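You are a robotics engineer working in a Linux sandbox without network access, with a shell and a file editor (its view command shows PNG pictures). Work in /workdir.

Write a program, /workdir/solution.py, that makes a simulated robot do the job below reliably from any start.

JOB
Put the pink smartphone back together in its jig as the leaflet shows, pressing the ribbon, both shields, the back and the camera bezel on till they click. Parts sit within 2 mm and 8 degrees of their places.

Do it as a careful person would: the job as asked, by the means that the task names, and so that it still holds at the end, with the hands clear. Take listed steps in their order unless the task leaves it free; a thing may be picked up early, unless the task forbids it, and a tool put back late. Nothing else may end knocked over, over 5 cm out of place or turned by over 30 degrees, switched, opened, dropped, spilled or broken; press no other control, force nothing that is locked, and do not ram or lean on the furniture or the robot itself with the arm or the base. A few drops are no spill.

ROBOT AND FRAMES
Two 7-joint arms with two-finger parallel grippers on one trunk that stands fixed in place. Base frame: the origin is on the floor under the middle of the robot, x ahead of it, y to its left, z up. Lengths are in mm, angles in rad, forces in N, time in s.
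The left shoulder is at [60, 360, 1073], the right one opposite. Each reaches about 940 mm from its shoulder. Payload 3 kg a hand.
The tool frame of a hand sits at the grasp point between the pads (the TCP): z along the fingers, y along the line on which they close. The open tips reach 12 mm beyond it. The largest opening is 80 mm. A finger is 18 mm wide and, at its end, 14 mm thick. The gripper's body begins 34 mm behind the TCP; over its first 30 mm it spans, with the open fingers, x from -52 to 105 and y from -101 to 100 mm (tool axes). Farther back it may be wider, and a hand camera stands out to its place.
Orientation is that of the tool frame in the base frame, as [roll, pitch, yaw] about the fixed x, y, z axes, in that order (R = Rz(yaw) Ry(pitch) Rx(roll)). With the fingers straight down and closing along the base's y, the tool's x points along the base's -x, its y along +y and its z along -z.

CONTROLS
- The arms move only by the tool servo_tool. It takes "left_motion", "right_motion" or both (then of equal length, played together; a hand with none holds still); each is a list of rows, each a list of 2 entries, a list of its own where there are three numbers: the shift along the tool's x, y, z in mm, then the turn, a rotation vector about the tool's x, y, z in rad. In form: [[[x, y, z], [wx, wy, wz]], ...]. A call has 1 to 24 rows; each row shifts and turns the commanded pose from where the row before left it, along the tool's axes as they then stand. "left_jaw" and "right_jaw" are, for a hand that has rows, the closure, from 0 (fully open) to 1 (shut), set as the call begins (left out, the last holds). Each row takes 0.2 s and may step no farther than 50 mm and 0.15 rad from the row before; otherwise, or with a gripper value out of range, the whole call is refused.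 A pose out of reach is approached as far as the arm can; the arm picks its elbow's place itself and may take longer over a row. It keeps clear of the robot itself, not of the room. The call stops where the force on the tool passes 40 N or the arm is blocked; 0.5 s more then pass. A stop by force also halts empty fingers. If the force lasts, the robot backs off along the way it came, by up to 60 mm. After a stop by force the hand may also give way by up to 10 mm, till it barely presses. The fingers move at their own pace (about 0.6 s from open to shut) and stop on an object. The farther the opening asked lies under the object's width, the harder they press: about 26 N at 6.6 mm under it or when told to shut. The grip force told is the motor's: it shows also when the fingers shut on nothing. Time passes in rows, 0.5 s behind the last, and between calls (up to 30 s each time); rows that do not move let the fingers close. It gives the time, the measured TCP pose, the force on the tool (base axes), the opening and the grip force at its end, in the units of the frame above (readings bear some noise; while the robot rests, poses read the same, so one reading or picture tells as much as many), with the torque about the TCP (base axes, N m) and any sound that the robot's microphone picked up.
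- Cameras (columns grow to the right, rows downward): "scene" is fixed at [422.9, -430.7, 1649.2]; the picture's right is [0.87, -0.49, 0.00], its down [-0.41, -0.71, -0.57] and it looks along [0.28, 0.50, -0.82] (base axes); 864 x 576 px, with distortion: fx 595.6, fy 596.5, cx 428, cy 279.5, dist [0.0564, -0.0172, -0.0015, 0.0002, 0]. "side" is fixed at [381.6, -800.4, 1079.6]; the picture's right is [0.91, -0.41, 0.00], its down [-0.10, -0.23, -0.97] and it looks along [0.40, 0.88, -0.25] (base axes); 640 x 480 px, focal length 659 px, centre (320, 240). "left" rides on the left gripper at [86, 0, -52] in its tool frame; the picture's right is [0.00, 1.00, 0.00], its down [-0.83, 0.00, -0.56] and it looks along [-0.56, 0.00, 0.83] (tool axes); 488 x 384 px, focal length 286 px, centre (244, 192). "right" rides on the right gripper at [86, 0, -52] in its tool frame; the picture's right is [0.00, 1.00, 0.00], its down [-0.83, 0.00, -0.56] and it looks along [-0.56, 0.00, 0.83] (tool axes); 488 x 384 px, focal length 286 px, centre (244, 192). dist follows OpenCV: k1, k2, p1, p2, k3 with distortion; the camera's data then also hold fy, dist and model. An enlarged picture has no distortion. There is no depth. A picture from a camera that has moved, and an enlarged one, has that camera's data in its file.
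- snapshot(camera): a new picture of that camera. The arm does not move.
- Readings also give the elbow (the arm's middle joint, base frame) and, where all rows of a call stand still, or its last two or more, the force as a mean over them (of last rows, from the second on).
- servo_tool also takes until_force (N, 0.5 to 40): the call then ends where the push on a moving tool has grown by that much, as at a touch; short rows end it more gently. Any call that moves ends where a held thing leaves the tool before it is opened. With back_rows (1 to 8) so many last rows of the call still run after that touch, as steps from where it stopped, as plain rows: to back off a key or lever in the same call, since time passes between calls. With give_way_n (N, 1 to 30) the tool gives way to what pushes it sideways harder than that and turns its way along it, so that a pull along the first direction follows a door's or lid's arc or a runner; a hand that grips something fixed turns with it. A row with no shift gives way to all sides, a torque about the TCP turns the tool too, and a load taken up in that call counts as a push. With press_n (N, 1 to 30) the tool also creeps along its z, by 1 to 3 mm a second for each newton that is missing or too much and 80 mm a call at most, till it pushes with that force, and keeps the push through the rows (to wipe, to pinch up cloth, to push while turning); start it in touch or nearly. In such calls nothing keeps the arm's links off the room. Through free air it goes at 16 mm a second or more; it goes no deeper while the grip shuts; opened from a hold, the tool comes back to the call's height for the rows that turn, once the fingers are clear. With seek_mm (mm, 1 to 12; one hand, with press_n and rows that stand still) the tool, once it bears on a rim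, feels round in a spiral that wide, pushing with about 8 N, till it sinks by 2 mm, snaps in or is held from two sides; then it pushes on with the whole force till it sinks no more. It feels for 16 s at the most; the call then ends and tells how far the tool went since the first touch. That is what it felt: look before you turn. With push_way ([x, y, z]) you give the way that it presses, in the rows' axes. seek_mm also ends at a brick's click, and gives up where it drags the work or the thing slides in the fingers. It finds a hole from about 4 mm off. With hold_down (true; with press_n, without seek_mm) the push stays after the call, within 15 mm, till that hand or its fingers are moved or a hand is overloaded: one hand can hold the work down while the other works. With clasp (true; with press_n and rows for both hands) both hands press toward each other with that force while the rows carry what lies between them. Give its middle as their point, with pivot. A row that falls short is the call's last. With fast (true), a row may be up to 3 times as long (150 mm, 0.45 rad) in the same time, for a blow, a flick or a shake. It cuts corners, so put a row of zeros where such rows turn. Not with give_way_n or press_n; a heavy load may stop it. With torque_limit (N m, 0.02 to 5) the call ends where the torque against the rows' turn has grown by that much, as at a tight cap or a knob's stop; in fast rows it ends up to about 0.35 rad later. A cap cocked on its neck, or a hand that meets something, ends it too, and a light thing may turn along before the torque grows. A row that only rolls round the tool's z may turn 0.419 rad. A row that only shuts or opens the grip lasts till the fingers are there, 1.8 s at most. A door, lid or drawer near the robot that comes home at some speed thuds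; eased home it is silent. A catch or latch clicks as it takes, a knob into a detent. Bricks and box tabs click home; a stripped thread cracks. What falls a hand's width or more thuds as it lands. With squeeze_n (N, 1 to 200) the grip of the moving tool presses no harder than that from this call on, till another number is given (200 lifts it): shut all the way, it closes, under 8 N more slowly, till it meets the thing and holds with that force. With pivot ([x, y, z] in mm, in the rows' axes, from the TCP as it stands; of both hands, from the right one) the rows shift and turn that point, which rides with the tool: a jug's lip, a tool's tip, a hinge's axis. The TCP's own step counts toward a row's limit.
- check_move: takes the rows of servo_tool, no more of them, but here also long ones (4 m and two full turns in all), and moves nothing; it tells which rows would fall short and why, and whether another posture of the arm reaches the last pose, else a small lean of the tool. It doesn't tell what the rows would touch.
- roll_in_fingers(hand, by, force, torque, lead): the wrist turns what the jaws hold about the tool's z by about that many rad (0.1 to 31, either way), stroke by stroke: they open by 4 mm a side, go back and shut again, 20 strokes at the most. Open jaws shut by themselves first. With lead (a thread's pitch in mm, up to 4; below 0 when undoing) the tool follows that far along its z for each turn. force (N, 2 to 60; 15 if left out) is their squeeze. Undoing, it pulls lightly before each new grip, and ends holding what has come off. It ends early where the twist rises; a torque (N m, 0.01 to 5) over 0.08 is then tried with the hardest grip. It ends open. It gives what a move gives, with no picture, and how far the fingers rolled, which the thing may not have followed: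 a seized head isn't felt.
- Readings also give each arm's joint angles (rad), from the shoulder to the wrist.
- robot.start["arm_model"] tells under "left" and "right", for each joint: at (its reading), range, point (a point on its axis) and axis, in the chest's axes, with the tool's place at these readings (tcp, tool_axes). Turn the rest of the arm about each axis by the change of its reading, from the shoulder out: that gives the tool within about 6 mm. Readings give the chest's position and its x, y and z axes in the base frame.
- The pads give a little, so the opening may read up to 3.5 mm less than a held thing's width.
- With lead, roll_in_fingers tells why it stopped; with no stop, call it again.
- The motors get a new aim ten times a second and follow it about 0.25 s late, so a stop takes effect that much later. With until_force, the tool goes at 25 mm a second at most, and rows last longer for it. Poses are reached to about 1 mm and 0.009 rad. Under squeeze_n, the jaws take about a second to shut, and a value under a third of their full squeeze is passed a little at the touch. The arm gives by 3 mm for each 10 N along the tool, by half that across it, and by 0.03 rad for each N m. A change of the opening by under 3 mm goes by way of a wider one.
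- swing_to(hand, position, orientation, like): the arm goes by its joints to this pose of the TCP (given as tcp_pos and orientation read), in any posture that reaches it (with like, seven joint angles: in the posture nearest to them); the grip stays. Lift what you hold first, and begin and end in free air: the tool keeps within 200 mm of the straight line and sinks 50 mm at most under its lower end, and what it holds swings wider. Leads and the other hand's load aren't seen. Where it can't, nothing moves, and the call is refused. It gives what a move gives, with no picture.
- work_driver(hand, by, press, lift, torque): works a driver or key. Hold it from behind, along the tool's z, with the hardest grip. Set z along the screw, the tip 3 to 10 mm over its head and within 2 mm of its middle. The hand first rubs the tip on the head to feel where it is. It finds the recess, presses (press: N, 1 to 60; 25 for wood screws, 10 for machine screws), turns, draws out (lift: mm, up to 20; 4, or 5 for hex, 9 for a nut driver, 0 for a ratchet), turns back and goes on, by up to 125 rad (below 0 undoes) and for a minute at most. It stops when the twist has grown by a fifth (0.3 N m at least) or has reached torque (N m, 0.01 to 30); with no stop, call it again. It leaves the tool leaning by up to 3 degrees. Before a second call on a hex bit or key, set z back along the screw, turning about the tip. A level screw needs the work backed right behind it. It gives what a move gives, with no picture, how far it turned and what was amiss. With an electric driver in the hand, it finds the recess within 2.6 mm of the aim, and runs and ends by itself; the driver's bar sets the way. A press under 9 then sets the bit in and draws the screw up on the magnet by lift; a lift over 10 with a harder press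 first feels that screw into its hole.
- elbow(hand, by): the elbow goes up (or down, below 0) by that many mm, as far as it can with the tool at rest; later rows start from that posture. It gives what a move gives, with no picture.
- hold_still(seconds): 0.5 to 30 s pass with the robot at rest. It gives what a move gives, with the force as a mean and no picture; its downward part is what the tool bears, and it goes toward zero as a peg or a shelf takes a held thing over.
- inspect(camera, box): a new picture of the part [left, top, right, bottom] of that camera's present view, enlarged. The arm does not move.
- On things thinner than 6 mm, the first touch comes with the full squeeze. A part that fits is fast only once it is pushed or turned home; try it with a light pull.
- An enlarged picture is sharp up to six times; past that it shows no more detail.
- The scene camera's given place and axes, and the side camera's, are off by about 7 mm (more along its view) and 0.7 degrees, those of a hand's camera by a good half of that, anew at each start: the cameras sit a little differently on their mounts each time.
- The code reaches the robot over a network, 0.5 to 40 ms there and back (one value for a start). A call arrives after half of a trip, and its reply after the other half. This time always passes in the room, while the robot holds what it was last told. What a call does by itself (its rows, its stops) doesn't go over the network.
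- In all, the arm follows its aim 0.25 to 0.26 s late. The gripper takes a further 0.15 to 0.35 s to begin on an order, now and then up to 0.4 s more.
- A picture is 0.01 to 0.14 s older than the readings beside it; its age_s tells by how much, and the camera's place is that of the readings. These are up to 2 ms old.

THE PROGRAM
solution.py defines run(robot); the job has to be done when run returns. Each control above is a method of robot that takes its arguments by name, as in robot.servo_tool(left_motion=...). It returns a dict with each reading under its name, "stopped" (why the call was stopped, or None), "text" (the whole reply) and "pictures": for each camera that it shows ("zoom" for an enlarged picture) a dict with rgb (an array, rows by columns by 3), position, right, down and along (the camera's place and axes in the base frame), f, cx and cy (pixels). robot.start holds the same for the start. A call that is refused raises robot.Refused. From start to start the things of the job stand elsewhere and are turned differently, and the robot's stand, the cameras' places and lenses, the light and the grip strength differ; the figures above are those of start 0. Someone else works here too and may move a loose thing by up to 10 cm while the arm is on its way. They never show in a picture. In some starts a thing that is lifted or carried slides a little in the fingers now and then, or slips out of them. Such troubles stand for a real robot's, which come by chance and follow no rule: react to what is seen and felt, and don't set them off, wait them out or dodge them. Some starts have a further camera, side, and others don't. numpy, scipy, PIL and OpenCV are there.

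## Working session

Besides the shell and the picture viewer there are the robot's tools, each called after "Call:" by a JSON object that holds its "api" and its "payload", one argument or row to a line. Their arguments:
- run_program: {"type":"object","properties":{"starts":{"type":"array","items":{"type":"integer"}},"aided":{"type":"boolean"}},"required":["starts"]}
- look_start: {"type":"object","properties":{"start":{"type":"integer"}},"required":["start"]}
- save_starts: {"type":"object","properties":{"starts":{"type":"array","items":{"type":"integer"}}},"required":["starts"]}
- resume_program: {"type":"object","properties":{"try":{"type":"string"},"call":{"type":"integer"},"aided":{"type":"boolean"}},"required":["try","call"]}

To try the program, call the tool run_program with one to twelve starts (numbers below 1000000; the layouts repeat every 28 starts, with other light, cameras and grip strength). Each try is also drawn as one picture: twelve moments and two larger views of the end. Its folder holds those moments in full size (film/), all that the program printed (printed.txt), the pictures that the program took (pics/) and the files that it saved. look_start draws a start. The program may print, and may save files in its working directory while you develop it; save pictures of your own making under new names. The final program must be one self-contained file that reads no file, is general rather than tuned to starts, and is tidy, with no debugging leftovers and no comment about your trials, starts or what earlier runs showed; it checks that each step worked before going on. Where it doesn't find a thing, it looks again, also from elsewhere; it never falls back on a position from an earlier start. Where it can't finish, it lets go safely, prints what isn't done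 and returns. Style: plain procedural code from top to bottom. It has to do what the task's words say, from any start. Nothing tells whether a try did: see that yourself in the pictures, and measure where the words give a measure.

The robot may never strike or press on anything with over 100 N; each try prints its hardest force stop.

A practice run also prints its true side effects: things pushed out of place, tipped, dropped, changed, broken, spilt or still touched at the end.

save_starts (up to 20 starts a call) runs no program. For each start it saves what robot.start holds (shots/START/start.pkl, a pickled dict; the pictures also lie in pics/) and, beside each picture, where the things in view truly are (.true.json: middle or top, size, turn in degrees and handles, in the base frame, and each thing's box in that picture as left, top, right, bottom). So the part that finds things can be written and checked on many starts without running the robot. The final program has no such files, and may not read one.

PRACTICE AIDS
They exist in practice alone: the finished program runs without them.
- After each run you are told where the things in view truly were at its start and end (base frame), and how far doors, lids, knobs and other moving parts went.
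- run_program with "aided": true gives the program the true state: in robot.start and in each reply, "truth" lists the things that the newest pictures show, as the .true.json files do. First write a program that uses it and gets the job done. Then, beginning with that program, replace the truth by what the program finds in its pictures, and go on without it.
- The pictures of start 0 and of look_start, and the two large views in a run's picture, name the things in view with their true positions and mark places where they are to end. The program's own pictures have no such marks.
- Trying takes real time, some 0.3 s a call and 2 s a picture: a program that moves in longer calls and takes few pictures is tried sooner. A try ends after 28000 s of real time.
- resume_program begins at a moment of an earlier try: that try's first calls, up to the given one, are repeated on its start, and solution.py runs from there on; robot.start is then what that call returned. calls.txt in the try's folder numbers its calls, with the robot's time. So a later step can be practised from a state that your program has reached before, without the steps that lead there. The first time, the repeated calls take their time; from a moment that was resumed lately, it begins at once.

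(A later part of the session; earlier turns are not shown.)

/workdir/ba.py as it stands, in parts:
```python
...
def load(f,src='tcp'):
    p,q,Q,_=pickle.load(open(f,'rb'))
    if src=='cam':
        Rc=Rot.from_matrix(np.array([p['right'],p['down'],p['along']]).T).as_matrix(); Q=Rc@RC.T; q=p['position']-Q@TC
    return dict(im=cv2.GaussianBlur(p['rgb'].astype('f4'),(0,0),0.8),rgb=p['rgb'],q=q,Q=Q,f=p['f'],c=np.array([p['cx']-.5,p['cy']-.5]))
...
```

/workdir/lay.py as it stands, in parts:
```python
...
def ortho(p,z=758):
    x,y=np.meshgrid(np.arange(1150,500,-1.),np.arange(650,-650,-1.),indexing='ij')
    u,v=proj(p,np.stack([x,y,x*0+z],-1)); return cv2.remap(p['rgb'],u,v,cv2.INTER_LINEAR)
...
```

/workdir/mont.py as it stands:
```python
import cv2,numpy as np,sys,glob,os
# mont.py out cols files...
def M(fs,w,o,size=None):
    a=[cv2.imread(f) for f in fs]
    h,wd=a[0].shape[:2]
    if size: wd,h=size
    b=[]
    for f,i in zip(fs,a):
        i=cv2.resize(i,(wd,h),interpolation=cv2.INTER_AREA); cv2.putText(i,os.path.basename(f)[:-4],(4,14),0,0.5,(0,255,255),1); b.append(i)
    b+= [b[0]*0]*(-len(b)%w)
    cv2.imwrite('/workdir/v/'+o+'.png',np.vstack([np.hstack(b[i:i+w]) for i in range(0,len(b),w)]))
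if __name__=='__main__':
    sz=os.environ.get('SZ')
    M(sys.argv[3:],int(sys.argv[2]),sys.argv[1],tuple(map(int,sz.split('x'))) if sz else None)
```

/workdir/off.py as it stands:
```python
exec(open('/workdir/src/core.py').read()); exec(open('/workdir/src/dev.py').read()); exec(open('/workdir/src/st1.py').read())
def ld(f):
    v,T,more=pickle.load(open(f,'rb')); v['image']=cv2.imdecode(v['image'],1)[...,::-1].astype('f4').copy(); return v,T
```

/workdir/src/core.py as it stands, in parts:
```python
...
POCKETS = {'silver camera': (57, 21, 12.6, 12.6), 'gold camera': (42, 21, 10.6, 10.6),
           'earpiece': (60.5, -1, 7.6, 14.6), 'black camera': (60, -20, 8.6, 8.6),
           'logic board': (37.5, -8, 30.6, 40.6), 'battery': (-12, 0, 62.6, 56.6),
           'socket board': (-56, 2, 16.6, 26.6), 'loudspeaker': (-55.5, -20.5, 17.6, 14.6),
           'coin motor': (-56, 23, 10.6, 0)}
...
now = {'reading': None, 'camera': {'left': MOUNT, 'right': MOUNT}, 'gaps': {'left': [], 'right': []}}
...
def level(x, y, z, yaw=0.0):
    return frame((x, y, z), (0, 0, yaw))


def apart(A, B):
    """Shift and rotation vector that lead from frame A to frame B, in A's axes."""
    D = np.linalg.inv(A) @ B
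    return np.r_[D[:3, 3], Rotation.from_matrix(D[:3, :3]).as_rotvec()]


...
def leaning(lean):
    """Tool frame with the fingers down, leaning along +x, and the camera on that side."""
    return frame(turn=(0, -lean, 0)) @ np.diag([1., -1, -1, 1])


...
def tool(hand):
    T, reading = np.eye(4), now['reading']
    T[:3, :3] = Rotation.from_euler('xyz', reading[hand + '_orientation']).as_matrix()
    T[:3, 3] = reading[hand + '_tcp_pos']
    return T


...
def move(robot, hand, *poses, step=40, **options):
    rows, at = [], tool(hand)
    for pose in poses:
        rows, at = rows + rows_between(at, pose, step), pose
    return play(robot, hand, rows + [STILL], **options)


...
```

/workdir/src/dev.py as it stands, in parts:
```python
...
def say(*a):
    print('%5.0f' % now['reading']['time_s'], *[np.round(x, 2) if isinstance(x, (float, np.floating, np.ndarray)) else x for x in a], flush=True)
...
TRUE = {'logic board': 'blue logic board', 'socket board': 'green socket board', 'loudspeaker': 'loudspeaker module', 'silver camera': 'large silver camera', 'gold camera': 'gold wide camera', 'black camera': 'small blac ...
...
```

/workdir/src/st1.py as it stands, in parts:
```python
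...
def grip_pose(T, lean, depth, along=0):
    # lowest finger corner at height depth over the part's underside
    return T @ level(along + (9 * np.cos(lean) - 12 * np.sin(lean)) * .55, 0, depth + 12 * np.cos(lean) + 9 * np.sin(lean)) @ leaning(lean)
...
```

Call:
{"api": "resume_program", "payload": {
  "try": "015_start1",
  "call": 28,
  "aided": true
}}

```text
start 1: the program ran to its end; ended at 381 s after 305 calls; force stops 0; side effects: pr jig was pushed out of place; picture: runs/026_start1/film.png
truly, at the start (base frame, mm): blue logic board middle [756.0, 283.0, 754.0], turned -90.0 degrees; green socket board middle [755.0, 219.0, 754.0], turned -90.0 degrees; loudspeaker module middle [755.0, 165.0, 755.0], turned -90.0 degrees; large silver camera middle [694.0, 289.0, 756.0], turned -90.0 degrees; gold wide camera middle [694.0, 231.0, 756.0], turned -90.0 degrees; small black camera middle [693.0, 173.0, 755.0], turned -90.0 degrees; red earpiece middle [638.0, 290.0, 755.0], turned -90.0 degrees; coin motor middle [638.0, 231.0, 755.0], turned -90.0 degrees; silver flat battery middle [811.0, -158.0, 755.0], turned -91.0 degrees; orange ribbon strip middle [795.0, -234.0, 753.0], turned -91.0 degrees; steel upper shield middle [717.0, -156.0, 755.0], turned -91.0 degrees; black lower shield middle [674.0, -219.0, 755.0], turned -91.0 degrees; pink back shell middle [760.0, -317.0, 756.0], turned -91.0 degrees; camera bezel middle [637.0, 174.0, 754.0], turned -90.0 degrees; white sorting board middle [694.0, 231.0, 746.0], turned -90.0 degrees; teal sorting board middle [751.0, -235.0, 748.0], turned -91.0 degrees
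truly, at the end (base frame, mm): silver flat battery middle [657.0, -19.0, 759.0], turned -90.0 degrees; orange ribbon strip middle [657.0, -19.0, 761.0], turned -90.0 degrees; steel upper shield middle [713.0, -27.0, 761.0], turned -90.0 degrees; black lower shield middle [614.0, -19.0, 761.0], turned -89.0 degrees; pink back shell middle [669.0, -19.0, 761.0], turned -90.0 degrees; camera bezel middle [637.0, 174.0, 754.0], turned -90.0 degrees; pink phone chassis middle [669.0, -19.0, 757.0], turned -90.0 degrees; aluminium phone jig middle [670.0, -19.0, 749.0], turned -90.0 degrees; white sorting board middle [694.0, 231.0, 746.0], turned -90.0 degrees; teal sorting board middle [751.0, -235.0, 748.0], turned -91.0 degrees; smartphone leaflet middle [1073.0, 84.0, 873.0], turned -79.0 degrees
  -0.09] 0.96 free [ 0.09  0.    0.2  -0.22  0.18 -0.09] 0.96 0.8
  199 pick lower shield 5 [-0.42  0.35  0.24] w 59.5 11.8 moved [-0.08 -0.17  0.01 -0.03 -0.   -0.18] Hy 0.17 0.89
  220  hover 16 [0.02 0.28 2.84 0.07 0.08 0.22] slip [ 0.01 -0.03  0.04] dC [-0.17  0.02  0.03 -0.02] 0.9 0.87 0.6
  224  AFTER lower shield [-0.69 -0.    0.42] 0.84 free [-0.09  0.25  0.95  0.06  0.34  0.35] 0.93 1.0
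  230    ! snap  [613.5 -18.9 774.7] 0.1
  250 push [0.38 0.27] [-10.5, -5.7, 29.09] 2.0:-0 0.5:1snap 0.4:2 0.4:4 0.3:7 0.3:9 0.2:10 0.2:12 0.2:12 0.1:15 0.1:17 0.1:19 0.0:21 0.0:23 -0.2:25 -0.2:26 -0.2:29 -0.1:21 0.1:11 0.3:3 4.4:-0
  252  AFTER lower shield [ 0.29 -0.04  1.81] 0.87 free [ 0.29 -0.06  0.    0.19 -0.01  1.65] 0.86 0.71
  261 pick upper shield 2 [-0.    0.57  0.45] w 43.6 12.0 moved [-0.13  0.45  0.07  0.01  0.06  0.06] Hy 0.14 0.96
  271  hover 5 [ 0.03  0.36  2.21  0.1   0.37 -0.07] slip [0.03 0.02 0.19] dC [ 0.09 -0.06 -0.   -0.08] 0.98 0.92 -1.7
  274  AFTER upper shield [-0.62  0.42 -0.53] 0.62 free [-0.07  0.25  1.22  0.    0.22 -0.1 ] 1.0 0.95
  282    ! snap  [713.5 -28.  774.6] 0.0
  304 push [0.5  0.42] [-13.22, -5.08, 29.83] 2.8:1 1.9:-0 1.5:1 0.3:1snap 0.2:2 0.2:4 0.1:7 0.1:7 0.1:9 0.0:11 0.0:12 -0.1:15 -0.1:16 -0.1:19 -0.2:21 -0.2:22 -0.2:24 -0.3:26 -0.3:28 -0.3:30 -0.2:21 0.1:10 0.5:1 5.2:1
  306  AFTER upper shield [-0.54  0.08 -0.36] 0.96 free [-0.27  0.07  0.3   0.02  0.07 -0.32] 1.0 0.97
  315 pick back 2 [0.15 0.07 0.55] w 65.5 11.3 moved [ 0.09  0.22 -0.   -0.   -0.01 -0.19] Hy -0.05 1.0
  338  hover 17 [ 0.39 -0.25  2.47  0.17 -0.    0.17] slip [ 0.12 -0.03  0.09] dC [0. 0. 0. 0.] 1.0 0.0 -0.5
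  347  hover 9 [ 0.34 -0.23  1.8   0.17 -0.05  0.19] slip [ 0.58 -0.04 -0.02] dC [0. 0. 0. 0.] 0.84 0.0 0.1
  350  AFTER back [-0.41  0.2   0.37] 0.92 free [-0.34  0.18  0.38  0.1   0.18  0.34] 0.98 0.0
  360    ! snap  [669.7 -19.2 776. ] 0.0
  380 push [0.78 0.95] [-11.12, -7.66, 30.7] 2.3:0 1.1:0 1.1:0 0.8:1 0.7:2 -0.2:4snap -0.2:6 -0.3:8 -0.3:9 -0.3:11 -0.3:12 -0.3:13 -0.3:16 -0.3:17 -0.4:21 -0.4:21 -0.4:23 -0.4:24 -0.5:26 -0.5:31 -0.4:19 -0.2:9 -0.1:1 5.8:-0
  381  AFTER back [-0.1   0.51  0.06] 0.99 free [-0.26  0.62 -0.52 -0.38  0.24  0.13] 1.0 0.0
[[0.9999985274186899, 0.0016080703871658112, -0.0005993914258938735, 669.6269142392174], [-0.0016081849697082732, 0.999998688680367, -0.00019073188014463087, -19.544319568404735], [0.0005990839296117797, 0.0001916955315585234, 0.9999998021756147, 759.2256204968053], [0.0, 0.0, 0.0, 1.0]]
```

```bash
cd /workdir && head -c 3000 runs/026_start1/printed.txt; SZ=488x384 python3 mont.py a 4 runs/026_start1/n*spy*.jpg
```

```text
   58 pick logic board 2 [-0.29  0.29  0.35] w 39.2 10.8 moved [0.21 0.24 0.04 0.07 0.05 0.11] Hy -0.08 0.89
   69  hover 5 [ 0.35 -0.14  3.1   0.1   0.21  0.22] slip [0.05 0.   0.03] dC [ 0.02  0.08  0.04 -0.03] 0.96 0.97 -0.3
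   84  hover 13 [-0.08  0.15  3.21  0.14  0.22  0.24] slip [-0.01 -0.    0.01] dC [-0.08 -0.07  0.04 -0.01] 0.94 0.98 0.1
   87  AFTER logic board [-0.17 -0.06  0.05] 0.9 free [-0.32 -0.06 -0.22 -0.14  0.4   0.14] 0.9 1.0
   96 pick socket board 1 [ 0.4  -0.23  0.63] w 25.7 5.2 moved [-0.25 -0.42  0.01 -0.03  0.   -0.14] Hy -0.07 0.87
  105  hover 3 [ 0.03 -0.36  4.45 -0.05  0.01 -0.21] slip [ 0.01 -0.01  0.01] dC [-0.05  0.13  0.03 -0.02] 0.83 0.99 0.8
  109  hover 4 [-0.03 -0.03  3.34 -0.05  0.25 -0.24] slip [-0.04 -0.    0.24] dC [-0.03 -0.1   0.01  0.01] 0.8 1.0 0.2
  113  AFTER socket board [ 0.22 -0.04 -0.05] 0.86 free [ 0.14 -0.04 -0.08 -0.24  0.52 -0.01] 0.87 0.98
  130 pick battery 2 [-0.13  0.25  0.3 ] w 55.3 11.3 moved [-0.18  0.12  0.08 -0.01  0.11 -0.1 ] Hy 0.15 1.0
  136  hover 1 [0.16 0.21 2.41 0.02 0.18 0.14] slip [ 0.07 -0.01  0.18] dC [ 0.03 -0.15  0.01  0.01] 0.98 1.0 -0.5
  140  AFTER battery [-0.55  0.04  0.03] 0.97 free [-0.65  0.04 -0.17 -0.14  0.16  0.06] 0.99 0.92
  148 pick ribbon 1 [-0.3   0.12 -0.53] w 8.5 24.5 moved [-0.04 -0.8   0.02 -0.    0.04  0.12] Hy 0.28 0.98
  161  hover 7 [-0.07  0.2   2.07  0.23  0.14 -0.04] slip [-0.03  0.04  0.18] dC [ 0.26  0.06  0.02 -0.  ] 0.93 0.94 -0.7
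  164  AFTER ribbon [-0.45  0.17 -0.11] 0.82 free [-0.4   0.18  0.3   0.12  0.6  -0.12] 0.94 0.84
  171    ! snap  [656.7 -19.7 774.6] 0.0
  185 push [ 0.82 -0.33] [-6.0, -4.16, 16.6] 3.2:-0 1.9:0 0.6:0snap 0.5:2 0.5:2 0.5:6 0.5:6 0.4:8 0.4:10 0.3:13 0.3:14 0.3:17 0.4:10 0.5:5 2.6:0 6.7:0
  187  AFTER ribbon [-0.02  0.   -0.09] 0.96 free [ 0.09  0.    0.2  -0.22  0.18 -0.09] 0.96 0.8
  199 pick lower shield 5 [-0.42  0.35  0.24] w 59.5 11.8 moved [-0.08 -0.17  0.01 -0.03 -0.   -0.18] Hy 0.17 0.89
  220  hover 16 [0.02 0.28 2.84 0.07 0.08 0.22] slip [ 0.01 -0.03  0.04] dC [-0.17  0.02  0.03 -0.02] 0.9 0.87 0.6
  224  AFTER lower shield [-0.69 -0.    0.42] 0.84 free [-0.09  0.25  0.95  0.06  0.34  0.35] 0.93 1.0
  230    ! snap  [613.5 -18.9 774.7] 0.1
  250 push [0.38 0.27] [-10.5, -5.7, 29.09] 2.0:-0 0.5:1snap 0.4:2 0.4:4 0.3:7 0.3:9 0.2:10 0.2:12 0.2:12 0.1:15 0.1:17 0.1:19 0.0:21 0.0:23 -0.2:25 -0.2:26 -0.2:29 -0.1:21 0.1:11 0.3:3 4.4:-0
  252  AFTER lower shield [ 0.29 -0.04  1.81] 0.87 free [ 0.29 -0.06  0.    0.19 -0.01  1.65] 0.86 0.71
  261 pick upper shield 2 [-0.    0.57  0.45] w 43.6 12.0 moved [-0.13  0.45  0.07  0.01  0.06  0.06] Hy 0.14 0.96
  271  hover 5 [ 0.03  0.36  2.21  0.1   0.37 -0.07] slip [0.03 0.02 0.19] dC [ 0.09 -0.06 -0.   -0.08] 0.98 0.92 -1.7
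  274  AFTER upper shield [-0.62  0.42 -0.53] 0.62 free [-0.07  0.25  1.22  0.    0.22 -0.1 ] 1.0 0.95
  282    ! snap  [713.5 -28.  774.6] 0.0
  304 push [0.5  0.42] [-13.22, -5.08, 29.83] 2.8:1 1.9:-0 1.5:1 0.3:1snap 0.2:2 0.2:4 0.1:7 0.1:7 0.1
```

View /workdir/v/a.png

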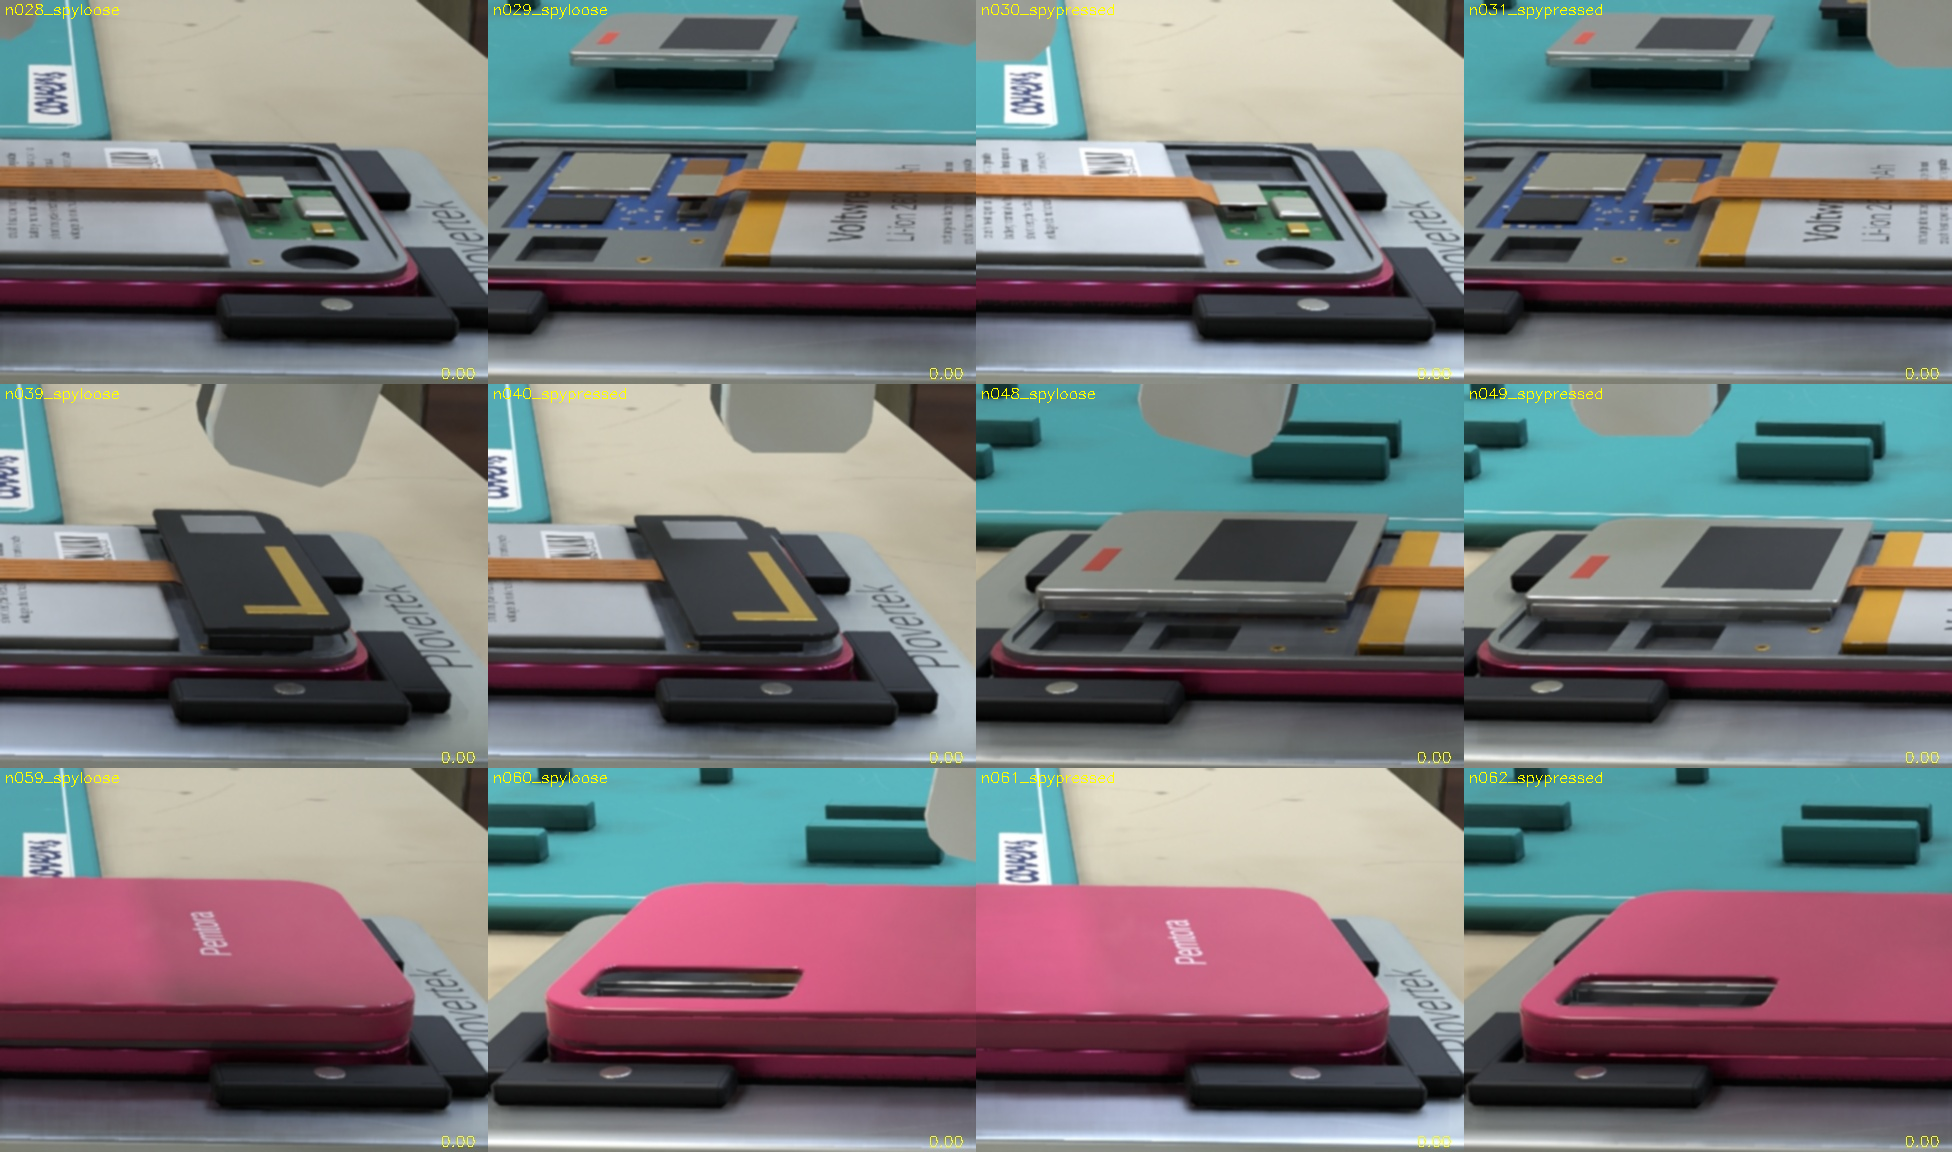

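```bash
cd /workdir && cat > lay2.py <<'EOF'
import pickle,json,glob,numpy as np
from lay import *
np.set_printoptions(precision=2,suppress=True,linewidth=200)
out={}
for i in range(28):
    s=pickle.load(open(f'shots/{i}/start.pkl','rb'))
    T={}
    for f in glob.glob(f'shots/{i}/pics/*.true.json'):
        for t in json.load(open(f))['things']: T[t['name']]=t
    g=lambda n:(list(map(int,T[n]['centre']))+[int(T[n]['yaw']+90)]) if n in T else None
    out[i]={n:g(n) for n in T}
    print(i,len(T),'C',g('pink phone chassis') or g('aluminium phone jig'),'W',g('white sorting board'),'T',g('teal sorting board'),'Lf',g('smartphone leaflet'),'side' in s['pictures'])
    print('      L',np.array(s['left_tcp_pos']).round(),np.array(s['left_orientation']),np.array(s['left_joint angles']),'R',np.array(s['right_tcp_pos']).round(),np.array(s['right_orientation']),np.array(s['right_joint angles']), s['chest position'])
pickle.dump(out,open('layouts.pkl','wb'))
print(set(n for o in out.values() for n in o))
print([(j['range']) for j in s['arm_model']['left']['joints']] if 'joints' in s['arm_model']['left'] else s['arm_model']['left'])
print([k for k in s if k not in ('pictures','arm_model')])
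EOF
python3 lay2.py
```

```text
0 16 C [815, 80, 757, 0] W [741, 342, 746, -21] T None Lf None True
      L [ 586.  297. 1022.] [3.14 0.   3.14] [0.08 0.   0.04 2.2  0.   0.94 0.12] R [ 479.  -79. 1070.] [-3.14  0.    3.14] [ 0.52 -0.13  0.07  2.22  0.01  1.05  0.58] [-0.1, 0.1, 1073.0]
1 16 C None W [694, 231, 746, 0] T [751, -235, 748, -1] Lf None True
      L [ 465.  292. 1021.] [-3.14  0.    3.14] [ 0.07 -0.36  0.09  2.58  0.04  0.91  0.14] R [ 517. -166. 1060.] [ 3.14  0.   -3.14] [ 0.31 -0.14  0.09  2.26  0.01  1.02  0.39] [-0.0, -0.2, 1073.0]
2 16 C [765, 80, 757, 0] W None T [777, -264, 748, -15] Lf None True
      L [ 465.  323. 1039.] [-3.14  0.    3.14] [-0.01 -0.39  0.1   2.57  0.04  0.97  0.06] R [ 576. -115. 1000.] [ 3.14  0.   -3.14] [ 0.37  0.14  0.07  2.08 -0.01  0.92  0.45] [0.0, -0.1, 1073.0]
3 16 C [765, 30, 757, 0] W None T [741, -288, 748, -19] Lf None True
      L [ 534.  244. 1020.] [ 3.14  0.   -3.14] [ 0.13 -0.12  0.11  2.34  0.02  0.92  0.23] R [ 611. -172. 1000.] [-3.14  0.    3.14] [ 0.26  0.18  0.07  2.03 -0.02  0.93  0.34] [-0.0, 0.2, 1073.0]
4 16 C [765, 80, 757, 0] W [744, 386, 746, -11] T [735, -194, 748, 3] Lf None True
      L [ 474.  381. 1011.] [-3.14  0.   -3.14] [-0.07 -0.33  0.02  2.58  0.01  0.88 -0.06] R [ 481.  -62. 1034.] [-3.14  0.   -3.14] [ 0.54 -0.05  0.07  2.23  0.01  0.96  0.61] [-0.0, -0.3, 1073.1]
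5 15 C None W [714, 367, 746, -1] T None Lf None True
      L [ 532.  317. 1019.] [-3.14  0.   -3.14] [ 0.01 -0.16  0.08  2.39  0.02  0.91  0.08] R [ 419. -578. 1055.] [-3.14  0.   -3.14] [-0.55 -0.37  0.    2.5   0.    1.01 -0.55] [0.0, -0.0, 1073.2]
6 16 C [815, -20, 757, 0] W [782, 186, 746, 8] T [759, -331, 748, 0] Lf None True
      L [ 605.  201. 1056.] [-3.14  0.   -3.14] [ 0.2   0.07  0.09  2.02 -0.01  1.05  0.29] R [ 572. -309. 1083.] [ 3.14  0.   -3.14] [ 0.04 -0.11  0.06  2.16  0.01  1.09  0.09] [-0.1, -0.1, 1072.9]
7 14 C [765, 80, 757, 0] W None T [739, -208, 748, -30] Lf None True
      L [ 235.  614. 1015.] [-3.14  0.   -3.14] [-0.44 -0.82 -0.55  2.85 -0.45  1.07 -0.61] R [ 571. -138. 1074.] [-3.14  0.   -3.14] [ 0.34  0.03  0.07  2.03 -0.    1.09  0.41] [0.1, -0.1, 1072.9]
8 16 C [765, -20, 757, 0] W [782, 237, 746, 14] T None Lf None True
      L [ 628.  281. 1071.] [3.14 0.   3.14] [ 0.09  0.08  0.05  1.98 -0.    1.09  0.14] R [ 509. -174.  998.] [-3.14  0.   -3.14] [ 0.3  -0.09  0.09  2.38  0.01  0.85  0.39] [-0.2, -0.1, 1073.0]
9 14 C [765, 80, 757, 0] W None T [757, -236, 748, 13] Lf None True
      L [ 243.  608. 1005.] [-3.14  0.   -3.14] [-0.23 -0.9  -0.73  2.85 -0.62  1.12 -0.44] R [ 493. -157. 1017.] [ 3.14  0.   -3.14] [ 0.34 -0.14  0.1   2.38  0.02  0.9   0.43] [0.0, 0.1, 1073.1]
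10 16 C [765, -20, 757, 0] W [781, 314, 746, -5] T [710, -331, 748, 2] Lf None True
      L [ 542.  263. 1077.] [ 3.14  0.   -3.14] [ 0.11 -0.17  0.08  2.25  0.02  1.06  0.18] R [ 556. -173. 1055.] [3.14 0.   3.14] [ 0.24 -0.04  0.12  2.15  0.01  1.02  0.36] [0.2, -0.1, 1073.0]
11 14 C None W [758, 351, 746, 28] T None Lf None True
      L [ 513.  348. 1013.] [-3.14  0.    3.14] [ 0.02 -0.21  0.01  2.46  0.    0.89  0.02] R [ 406.  -60. 1058.] [3.14 0.   3.14] [ 0.54 -0.26  0.17  2.38  0.05  1.01  0.67] [-0.1, 0.0, 1073.0]
12 16 C [765, 80, 757, 0] W [784, 388, 746, 37] T None Lf None True
      L [ 530.  341. 1043.] [-3.14  0.   -3.14] [ 0.02 -0.2   0.02  2.37  0.01  0.97  0.04] R [481. -64. 993.] [-3.14  0.    3.14] [0.54 0.   0.07 2.29 0.   0.86 0.61] [-0.0, 0.2, 1073.1]
13 16 C None W [746, 211, 746, -22] T [778, -243, 748, -9] Lf None True
      L [ 553.  280. 1007.] [-3.14  0.   -3.14] [ 0.08 -0.07  0.08  2.32  0.01  0.88  0.15] R [ 614. -235. 1065.] [ 3.14  0.   -3.14] [ 0.14  0.07  0.09  2.   -0.01  1.07  0.23] [0.1, -0.0, 1072.9]
14 12 C None W None T [701, -95, 748, 10] Lf None True
      L [ 416.  336. 1090.] [-3.14  0.   -3.14] [ 0.05 -0.62  0.02  2.61  0.01  1.15  0.06] R [ 409.  -37. 1047.] [3.14 0.   3.14] [ 0.64 -0.19  0.1   2.35  0.02  0.98  0.73] [-0.1, 0.0, 1072.9]
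15 16 C [765, -20, 757, 0] W None T None Lf None True
      L [ 563.  218. 1057.] [3.14 0.   3.14] [ 0.19 -0.06  0.08  2.18  0.01  1.02  0.27] R [ 522. -161.  996.] [ 3.14  0.   -3.14] [ 0.33 -0.04  0.07  2.32  0.    0.86  0.41] [0.1, -0.0, 1073.0]
16 16 C None W [741, 267, 746, -1] T [770, -264, 748, -23] Lf None True
      L [ 600.  346. 1026.] [3.14 0.   3.14] [0.02 0.03 0.   2.16 0.   0.96 0.03] R [ 544. -196. 1082.] [-3.14  0.   -3.14] [ 0.23 -0.12  0.1   2.17  0.01  1.08  0.32] [0.0, -0.2, 1073.1]
17 16 C [815, 30, 757, 0] W None T [793, -225, 748, 21] Lf None True
      L [ 469.  227. 1003.] [ 3.14  0.   -3.14] [ 0.18 -0.27  0.13  2.55  0.04  0.85  0.28] R [ 642. -177.  989.] [-3.14  0.    3.14] [ 0.24  0.27  0.07  1.93 -0.02  0.94  0.32] [-0.0, 0.0, 1073.0]
18 16 C None W [749, 202, 746, 17] T [789, -358, 748, 30] Lf None True
      L [614. 253. 993.] [ 3.14 -0.    3.14] [ 0.1   0.13  0.09  2.11 -0.02  0.9   0.2 ] R [ 612. -330. 1017.] [ 3.14  0.   -3.14] [ 0.09  0.07 -0.04  2.13  0.    0.94  0.05] [0.1, -0.0, 1073.0]
19 15 C None W [758, 347, 746, -23] T None Lf None True
      L [ 574.  383. 1043.] [-3.14  0.    3.14] [-0.04 -0.07 -0.    2.23  0.    0.98 -0.04] R [ 408.  -49. 1073.] [ 3.14  0.   -3.14] [ 0.56 -0.25  0.17  2.33  0.05  1.05  0.69] [-0.0, -0.2, 1072.9]
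20 12 C None W None T [715, -161, 748, -10] Lf None True
      L [ 287.  713. 1007.] [-3.14  0.   -3.14] [-1.01 -0.3   0.01  2.57  0.01  0.87 -1.  ] R [ 532. -107. 1064.] [-3.14  0.   -3.14] [ 0.39 -0.03  0.1   2.12  0.    1.05  0.49] [-0.1, 0.0, 1072.9]
21 16 C [765, 30, 757, 0] W None T [689, -284, 748, 4] Lf None True
      L [ 467.  230. 1097.] [3.14 0.   3.14] [ 0.14 -0.39  0.15  2.41  0.07  1.12  0.26] R [ 566. -145.  999.] [3.14 0.   3.14] [ 0.32  0.09  0.09  2.15 -0.01  0.9   0.41] [-0.1, 0.0, 1073.1]
22 16 C None W [760, 319, 746, -38] T [774, -196, 748, -17] Lf None True
      L [ 580.  389. 1014.] [-3.14  0.   -3.14] [-0.06 -0.01  0.    2.24  0.    0.91 -0.06] R [ 585. -141. 1069.] [3.14 0.   3.14] [ 0.31  0.07  0.08  1.99 -0.01  1.08  0.4 ] [-0.1, 0.1, 1073.1]
23 16 C None W [731, 339, 746, -20] T [707, -223, 748, 20] Lf None True
      L [ 506.  277. 1084.] [3.14 0.   3.14] [ 0.07 -0.29  0.1   2.35  0.04  1.08  0.15] R [ 605. -158. 1078.] [-3.14  0.   -3.14] [ 0.27  0.1   0.09  1.93 -0.01  1.12  0.36] [0.1, -0.1, 1073.0]
24 16 C [765, -20, 757, 0] W [747, 291, 746, -12] T [756, -322, 748, 6] Lf None True
      L [ 480.  230. 1041.] [ 3.14  0.   -3.14] [ 0.14 -0.29  0.15  2.47  0.05  0.96  0.26] R [ 517. -148.  992.] [ 3.14  0.   -3.14] [ 0.3  -0.03  0.14  2.32  0.01  0.85  0.43] [0.1, 0.2, 1072.9]
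25 16 C [815, -20, 757, 0] W [746, 285, 746, 29] T [772, -309, 748, 28] Lf None True
      L [ 603.  336. 1070.] [-3.14  0.   -3.14] [ 0.05 -0.01 -0.    2.08  0.    1.07  0.04] R [ 582. -194. 1029.] [3.14 0.   3.14] [ 0.22  0.04  0.09  2.13 -0.01  0.97  0.31] [-0.0, -0.0, 1072.8]
26 16 C None W [701, 194, 746, 14] T [775, -334, 748, -7] Lf None True
      L [ 580.  296. 1041.] [-3.14  0.    3.14] [ 0.08 -0.04  0.04  2.2   0.    0.98  0.12] R [ 628. -295. 1028.] [-3.14  0.   -3.14] [ 0.09  0.11  0.03  2.04 -0.    0.99  0.12] [0.2, -0.2, 1072.9]
27 16 C [765, 80, 757, 0] W [755, 403, 746, 39] T [721, -139, 748, 4] Lf None True
      L [ 466.  280. 1034.] [3.14 0.   3.14] [ 0.08 -0.36  0.11  2.55  0.05  0.95  0.15] R [ 479.  -78. 1042.] [-3.14  0.    3.14] [ 0.5  -0.09  0.09  2.26  0.01  0.98  0.58] [0.1, -0.1, 1073.1]
{'loudspeaker module', 'green socket board', 'teal sorting board', 'coin motor', 'orange ribbon strip', 'pink phone chassis', 'steel upper shield', 'aluminium phone jig', 'black lower shield', 'large silver camera', 'small black camera', 'silver flat battery', 'camera bezel', 'pink back shell', 'red earpiece', 'gold wide camera', 'blue logic board', 'white sorting board'}
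{'at': [0.08133, -0.36163, 0.10996, 2.55237, 0.04782, 0.94928, 0.15603], 'range': [[-2.86234, 2.86234], [-1.72788, 1.72788], [-2.86234, 2.86234], [0.10472, 3.03687], [-2.86234, 2.86234], [-0.57596, 3.12414], [-3.64774, 2.07694]], 'point': [[60.0, 360.0, 0.0], [60.0, 360.0, 0.0], [-51.4, 369.1, 295.6], [24.3, 353.8, 324.6], [379.5, 293.8, 168.0], [379.5, 293.8, 168.0], [466.4, 280.1, 61.0]], 'axis': [[0.0, 0.0, -1.0], [0.0812, 0.9967, 0.0], [0.3526, -0.0287, -0.9353], [0.1831, 0.9823, 0.0388], [-0.8032, 0.1267, 0.5821], [0.1558, 0.9878, 0.0], [-0.0001, 0.0, 1.0]], 'slides': [False, False, False, False, False, False, False], 'tcp': [466.4, 280.1, -39.0], 'tool_axes': [[-1.0, 0.0004, -0.0001], [0.0004, 1.0, 0.0], [0.0001, 0.0, -1.0]]}
['stopped', 'text', 'time_s', 'left_tcp_pos', 'left_orientation', 'left_wrist_force', 'left_wrist_torque', 'left_grip_width', 'left_grasp_force', 'left_joint angles', 'left_elbow', 'right_tcp_pos', 'right_orientation', 'right_wrist_force', 'right_wrist_torque', 'right_grip_width', 'right_grasp_force', 'right_joint angles', 'right_elbow', 'chest position', 'chest axes']
```

```bash
cd /workdir && python3 lay.py | cut -c1-60 | tr '\n' ';'; python3 - <<'EOF'
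import pickle,numpy as np
exec(open('off.py').read())
L=pickle.load(open('layouts.pkl','rb'))
from lay import *
rows=[]
inv={v:k for k,v in TRUE.items()}
for i in range(28):
    s=pickle.load(open(f'shots/{i}/start.pkl','rb'))
    best=(0,)
    for c in ['scene','side','left','right']:
        o=ortho(s['pictures'][c])
        if i==0 and c=='scene': tm=o[335-70:335+70,570-35:570+35].copy()
        m=cv2.matchTemplate(o,tm,cv2.TM_CCOEFF_NORMED); _,v,_,l=cv2.minMaxLoc(m)
        if v>best[0]: best=(round(v,2),1150-l[1]-70,650-l[0]-35,c)
    d={inv[n]:(v[0],v[1],v[3]) for n,v in L[i].items() if n in inv}
    d.setdefault('chassis',(round((best[1]-15)/50)*50+15,round((best[2]+20)/50)*50-20,0))
    rows.append(d)
open('src/lays.py','w').write('LAYS = '+repr(rows)+'\n')
print(s['arm_model']['right']['range'][6])
EOF
cat > src/e12.py <<'EOF'
def flip(robot, hand):
    s = 1 if hand == 'left' else -1
    for k in (0, 1, 2):
        move(robot, hand, level(500, s * 300, 1000, np.pi - s * k * np.pi / 2 * .999) @ leaning(0))
def run(robot):
    now['reading'] = robot.start
    flip(robot, 'right'); flip(robot, 'left')
    for h, s in (('left', 1), ('right', -1)):
        move(robot, h, level(520, s * 380, 880) @ leaning(.25)); say(now['reading'][h + '_joint angles'])
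    first = True
    for i, d in enumerate(LAYS):
        C = level(d['chassis'][0] - 130, d['chassis'][1], 759)
        for h in ('left', 'right'):
            names = [n for n in d if n != 'chassis' and (n in ('battery', 'ribbon', 'upper shield', 'lower shield', 'back')) == (h == 'right')]
            rows, at, tags = [], tool(h), []
            for n in names:
                uv = POCKETS.get(n, {'upper shield': (43, -8), 'lower shield': (-56, 0), 'bezel': (50, 21)}.get(n, (0, 0)))[:2]
                for tag, G in (('pick', grip_pose(level(d[n][0], d[n][1], 753, np.radians(d[n][2])), .25, 0)), ('put', grip_pose(C @ level(*uv, 0), .25, 0))):
                    e = apart(at, G); rows.append([e[:3].tolist(), e[3:].tolist()]); at = G; tags.append(tag + ' ' + n)
            for k in range(0, len(rows), 100):
                try: r = robot.check_move(**{h + '_motion': rows})
                except robot.Refused as x: print(i, h, 'refused', x); continue
                if first: print(r); first = False
                print(i, h, r['text'][:330].replace('\n', ' '), '' if 'short' not in r['text'] else [(j + 1, t) for j, t in enumerate(tags) if j % 2 == 0])
EOF
cat src/core.py src/dev.py src/st1.py src/lays.py src/e12.py > solution.py
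```

```text
0 (1.0, 815, 80, 'scene') [815.0, 80.0, 757.0] radial 286.0 ;1 (0.92, 763, -41, 'scene') None radial 286.0 286.0;2 (0.87, 766, 65, 'right') [765.0, 80.0, 757.0] radial 286.0;3 (0.92, 764, 13, 'right') [765.0, 30.0, 757.0] radial 286.0;4 (0.87, 762, 74, 'scene') [765.0, 80.0, 757.0] radial 286.0;5 (0.79, 814, 61, 'scene') None radial 286.0 286.0;6 (0.9, 816, -41, 'right') [815.0, -20.0, 757.0] radial 286.;7 (0.88, 764, 58, 'right') [765.0, 80.0, 757.0] radial 286.0;8 (0.92, 757, -35, 'scene') [765.0, -20.0, 757.0] radial 286;9 (0.97, 780, 69, 'scene') [765.0, 80.0, 757.0] radial 286.0;10 (0.9, 772, -38, 'right') [765.0, -20.0, 757.0] radial 286;11 (0.96, 757, 16, 'scene') None radial 286.0 286.0;12 (0.88, 767, 54, 'scene') [765.0, 80.0, 757.0] radial 286.;13 (0.94, 764, -35, 'right') None radial 286.0 286.0;14 (0.91, 784, 114, 'scene') None radial 286.0 286.0;15 (0.84, 765, -39, 'right') [765.0, -20.0, 757.0] radial 28;16 (0.91, 772, 18, 'right') None radial 286.0 286.0;17 (0.89, 821, 9, 'right') [815.0, 30.0, 757.0] radial 286.0;18 (0.9, 822, -37, 'right') None radial 286.0 286.0;19 (0.89, 784, 61, 'scene') None radial 286.0 286.0;20 (0.89, 763, 116, 'right') None radial 286.0 286.0;21 (0.9, 772, 16, 'right') [765.0, 30.0, 757.0] radial 286.0;22 (0.89, 764, 63, 'right') None radial 286.0 286.0;23 (0.92, 763, 67, 'right') None radial 286.0 286.0;24 (0.95, 776, -43, 'scene') [765.0, -20.0, 757.0] radial 28;25 (0.88, 815, -36, 'right') [815.0, -20.0, 757.0] radial 28;26 (0.91, 764, -84, 'right') None radial 286.0 286.0;27 (0.97, 770, 77, 'scene') [765.0, 80.0, 757.0] radial 286.;[-3.64774, 2.07694]
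```

Call:
{"api": "run_program", "payload": {
  "starts": [1],
  "aided": true
}}

```text
start 1: the program ran to its end; ended at 20 s after 64 calls; force stops 0; side effects: none; picture: runs/027_start1/film.png
truly, at the start (base frame, mm): blue logic board middle [756.0, 283.0, 754.0], turned -90.0 degrees; green socket board middle [755.0, 219.0, 754.0], turned -90.0 degrees; loudspeaker module middle [755.0, 165.0, 755.0], turned -90.0 degrees; large silver camera middle [694.0, 289.0, 756.0], turned -90.0 degrees; gold wide camera middle [694.0, 231.0, 756.0], turned -90.0 degrees; small black camera middle [693.0, 173.0, 755.0], turned -90.0 degrees; red earpiece middle [638.0, 290.0, 755.0], turned -90.0 degrees; coin motor middle [638.0, 231.0, 755.0], turned -90.0 degrees; silver flat battery middle [811.0, -158.0, 755.0], turned -91.0 degrees; orange ribbon strip middle [795.0, -234.0, 753.0], turned -91.0 degrees; steel upper shield middle [717.0, -156.0, 755.0], turned -91.0 degrees; black lower shield middle [674.0, -219.0, 755.0], turned -91.0 degrees; pink back shell middle [760.0, -317.0, 756.0], turned -91.0 degrees; camera bezel middle [637.0, 174.0, 754.0], turned -90.0 degrees; white sorting board middle [694.0, 231.0, 746.0], turned -90.0 degrees; teal sorting board middle [751.0, -235.0, 748.0], turned -91.0 degrees
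truly, at the end (base frame, mm): blue logic board middle [756.0, 283.0, 754.0], turned -90.0 degrees; green socket board middle [755.0, 219.0, 754.0], turned -90.0 degrees; loudspeaker module middle [755.0, 165.0, 755.0], turned -90.0 degrees; large silver camera middle [694.0, 289.0, 756.0], turned -90.0 degrees; gold wide camera middle [694.0, 231.0, 756.0], turned -90.0 degrees; red earpiece middle [638.0, 290.0, 755.0], turned -90.0 degrees; coin motor middle [638.0, 231.0, 755.0], turned -90.0 degrees; silver flat battery middle [811.0, -158.0, 755.0], turned -91.0 degrees; orange ribbon strip middle [795.0, -234.0, 753.0], turned -91.0 degrees; steel upper shield middle [717.0, -156.0, 755.0], turned -91.0 degrees; black lower shield middle [674.0, -219.0, 755.0], turned -91.0 degrees; pink back shell middle [760.0, -317.0, 756.0], turned -91.0 degrees; camera bezel middle [637.0, 174.0, 754.0], turned -90.0 degrees; white sorting board middle [694.0, 231.0, 746.0], turned -90.0 degrees; teal sorting board middle [751.0, -235.0, 748.0], turned -91.0 degrees
yaw': -91.0, 'tilt': 0, 'foot_top_z': [753.0, 756.0]}, {'name': 'pink back shell', 'centre': [760.0, -317.0, 756.0], 'size': [66.0, 138.0, 5.0], 'yaw': -91.0, 'tilt': 0, 'foot_top_z': [753.0, 758.0]}, {'name': 'camera bezel', 'centre': [637.0, 174.0, 754.0], 'size': [17.0, 31.0, 3.0], 'yaw': -90.0, 'tilt': 0, 'foot_top_z': [753.0, 756.0]}, {'name': 'white sorting board', 'centre': [694.0, 231.0, 746.0], 'size': [200.0, 220.0, 13.0], 'yaw': -90.0, 'tilt': 0, 'foot_top_z': [740.0, 753.0]}, {'name': 'teal sorting board', 'centre': [751.0, -235.0, 748.0], 'size': [260.0, 240.0, 17.0], 'yaw': -91.0, 'tilt': 0, 'foot_top_z': [740.0, 757.0]}], 'pictures': {}}
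0 right every row is in reach 
1 left refused row 15 goes too far
1 right every row is in reach 
2 left refused row 14 goes too far
2 right every row is in reach 
3 left refused row 15 goes too far
3 right every row is in reach 
4 left refused row 12 goes too far
4 right every row is in reach 
5 left refused row 14 goes too far
5 right every row is in reach 
6 left every row is in reach 
6 right every row is in reach 
7 left refused row 12 goes too far
7 right every row is in reach 
8 left refused row 13 goes too far
8 right every row is in reach 
9 left refused row 11 goes too far
9 right every row is in reach 
10 left refused row 11 goes too far
10 right every row is in reach 
11 left refused row 11 goes too far
11 right every row is in reach 
12 left refused row 11 goes too far
12 right every row is in reach 
13 left refused row 15 goes too far
13 right every row is in reach 
14 left refused row 12 goes too far
14 right every row is in reach 
15 left refused row 12 goes too far
15 right every row is in reach 
16 left refused row 15 goes too far
16 right every row is in reach 
17 left refused row 16 goes too far
17 right every row is in reach 
18 left refused row 16 goes too far
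18 right every row is in reach 
19 left refused row 14 goes too far
19 right every row is in reach 
20 left every row is in reach 
20 right every row is in reach 
21 left refused row 15 goes too far
21 right every row is in reach 
22 left refused row 15 goes too far
22 right every row is in reach 
23 left refused row 15 goes too far
23 right every row is in reach 
24 left refused row 12 goes too far
24 right every row is in reach 
25 left refused row 12 goes too far
25 right every row is in reach 
26 left refused row 14 goes too far
26 right every row is in reach 
27 left refused row 11 goes too far
27 right every row is in reach
```

```bash
cd /workdir && head -c 900 runs/027_start1/printed.txt; echo; python3 - <<'EOF'
import json,glob
T={}
for f in glob.glob('shots/*/pics/*.true.json'):
    for t in json.load(open(f))['things']: T[t['name']]=t
for t in T.values(): print(t['name'],t['size'],t['foot_top_z'],{k:v for k,v in t.items() if k not in('name','size','foot_top_z','centre','yaw','box','tilt')})
EOF
python3 - <<'EOF'
s=open('/workdir/src/e12.py').read()
a=s.index("            rows, at, tags")
s=s[:a]+'''            for k in range(0, len(names), 3):
                rows, at, tags = [], tool(h), []
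                for n in names[k:k + 3]:
                    uv = POCKETS.get(n, {'upper shield': (43, -8), 'lower shield': (-56, 0), 'bezel': (50, 21)}.get(n, (0, 0)))[:2]
                    for tag, G in (('pick', grip_pose(level(d[n][0], d[n][1], 753, np.radians(d[n][2])), .25, 0)), ('put', grip_pose(C @ level(*uv, 0), .25, 0))):
                        e = apart(at, G); rows.append([e[:3].tolist(), e[3:].tolist()]); at = G; tags.append((tag, n, d[n]))
                r = robot.check_move(**{h + '_motion': rows})
                if 'every row' not in r['text']: print(i, h, r['text'][:400].replace('\\n', ' '), tags[::2], {k: v for k, v in r.items() if k not in ('text', 'truth', 'pictures')} if first else ''); first = False
'''
s=s.replace("for h in ('left', 'right'):\n            names","for h in ('left',):\n            names")
open('/workdir/src/e12.py','w').write(s)
EOF
cat src/core.py src/dev.py src/st1.py src/lays.py src/e12.py > solution.py
```

```text
   18 [0.318, 0.065, -0.333, 2.69, 0.159, 0.143, -3.307]
   20 [0.445, 0.068, -0.45, 2.686, 0.216, 0.15, -3.349]
0 left refused row 15 goes too far
{'stopped': None, 'text': 'every row is in reach', 'every row is in reach': '', 'truth': [{'name': 'blue logic board', 'centre': [756.0, 283.0, 754.0], 'size': [40.0, 30.0, 2.0], 'yaw': -90.0, 'tilt': 0, 'foot_top_z': [753.0, 755.0]}, {'name': 'green socket board', 'centre': [755.0, 219.0, 754.0], 'size': [26.0, 16.0, 2.0], 'yaw': -90.0, 'tilt': 0, 'foot_top_z': [753.0, 755.0]}, {'name': 'loudspeaker module', 'centre': [755.0, 165.0, 755.0], 'size': [14.0, 17.0, 4.0], 'yaw': -90.0, 'tilt': 0, 'foot_top_z': [753.0, 757.0]}, {'name': 'large silver camera', 'centre': [694.0, 289.0, 756.0], 'size': [12.0, 12.0, 5.0], 'yaw': -90.0, 'tilt': 0, 'foot_top_z': [753.0, 758.0]},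 {'name': 'gold wide camera', 'centre': [694.0, 231.0, 756.0], 'size': [10.0
blue logic board [40.0, 30.0, 2.0] [753.0, 755.0] {}
green socket board [26.0, 16.0, 2.0] [753.0, 755.0] {}
loudspeaker module [14.0, 17.0, 4.0] [753.0, 757.0] {}
large silver camera [12.0, 12.0, 5.0] [753.0, 758.0] {}
gold wide camera [10.0, 10.0, 5.0] [753.0, 758.0] {}
small black camera [8.0, 8.0, 4.0] [753.0, 757.0] {}
red earpiece [14.0, 7.0, 3.0] [753.0, 756.0] {}
coin motor [10.0, 10.0, 3.0] [753.0, 756.0] {}
silver flat battery [56.0, 62.0, 4.0] [753.0, 757.0] {}
orange ribbon strip [10.0, 85.0, 3.0] [751.0, 754.0] {}
steel upper shield [44.0, 45.0, 3.0] [753.0, 756.0] {}
black lower shield [60.0, 20.0, 3.0] [753.0, 756.0] {}
pink back shell [66.0, 138.0, 5.0] [753.0, 758.0] {}
camera bezel [17.0, 31.0, 3.0] [753.0, 756.0] {}
teal sorting board [260.0, 240.0, 17.0] [740.0, 757.0] {}
pink phone chassis [66.0, 138.0, 6.0] [754.0, 760.0] {}
white sorting board [200.0, 220.0, 13.0] [740.0, 753.0] {}
aluminium phone jig [104.0, 176.0, 18.0] [740.0, 758.0] {}
```

Call:
{"api": "run_program", "payload": {
  "starts": [1],
  "aided": true
}}

```text
start 1: the program ran to its end; ended at 20 s after 88 calls; force stops 0; side effects: none; picture: runs/028_start1/film.png
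truly, at the start (base frame, mm): blue logic board middle [756.0, 283.0, 754.0], turned -90.0 degrees; green socket board middle [755.0, 219.0, 754.0], turned -90.0 degrees; loudspeaker module middle [755.0, 165.0, 755.0], turned -90.0 degrees; large silver camera middle [694.0, 289.0, 756.0], turned -90.0 degrees; gold wide camera middle [694.0, 231.0, 756.0], turned -90.0 degrees; small black camera middle [693.0, 173.0, 755.0], turned -90.0 degrees; red earpiece middle [638.0, 290.0, 755.0], turned -90.0 degrees; coin motor middle [638.0, 231.0, 755.0], turned -90.0 degrees; silver flat battery middle [811.0, -158.0, 755.0], turned -91.0 degrees; orange ribbon strip middle [795.0, -234.0, 753.0], turned -91.0 degrees; steel upper shield middle [717.0, -156.0, 755.0], turned -91.0 degrees; black lower shield middle [674.0, -219.0, 755.0], turned -91.0 degrees; pink back shell middle [760.0, -317.0, 756.0], turned -91.0 degrees; camera bezel middle [637.0, 174.0, 754.0], turned -90.0 degrees; white sorting board middle [694.0, 231.0, 746.0], turned -90.0 degrees; teal sorting board middle [751.0, -235.0, 748.0], turned -91.0 degrees
truly, at the end (base frame, mm): blue logic board middle [756.0, 283.0, 754.0], turned -90.0 degrees; green socket board middle [755.0, 219.0, 754.0], turned -90.0 degrees; loudspeaker module middle [755.0, 165.0, 755.0], turned -90.0 degrees; large silver camera middle [694.0, 289.0, 756.0], turned -90.0 degrees; gold wide camera middle [694.0, 231.0, 756.0], turned -90.0 degrees; red earpiece middle [638.0, 290.0, 755.0], turned -90.0 degrees; coin motor middle [638.0, 231.0, 755.0], turned -90.0 degrees; silver flat battery middle [811.0, -158.0, 755.0], turned -91.0 degrees; orange ribbon strip middle [795.0, -234.0, 753.0], turned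 -91.0 degrees; steel upper shield middle [717.0, -156.0, 755.0], turned -91.0 degrees; black lower shield middle [674.0, -219.0, 755.0], turned -91.0 degrees; pink back shell middle [760.0, -317.0, 756.0], turned -91.0 degrees; camera bezel middle [637.0, 174.0, 754.0], turned -90.0 degrees; white sorting board middle [694.0, 231.0, 746.0], turned -90.0 degrees; teal sorting board middle [751.0, -235.0, 748.0], turned -91.0 degrees
   18 [0.312, 0.066, -0.33, 2.691, 0.143, 0.143, -3.29]
   20 [0.45, 0.07, -0.457, 2.683, 0.201, 0.155, -3.337]
```

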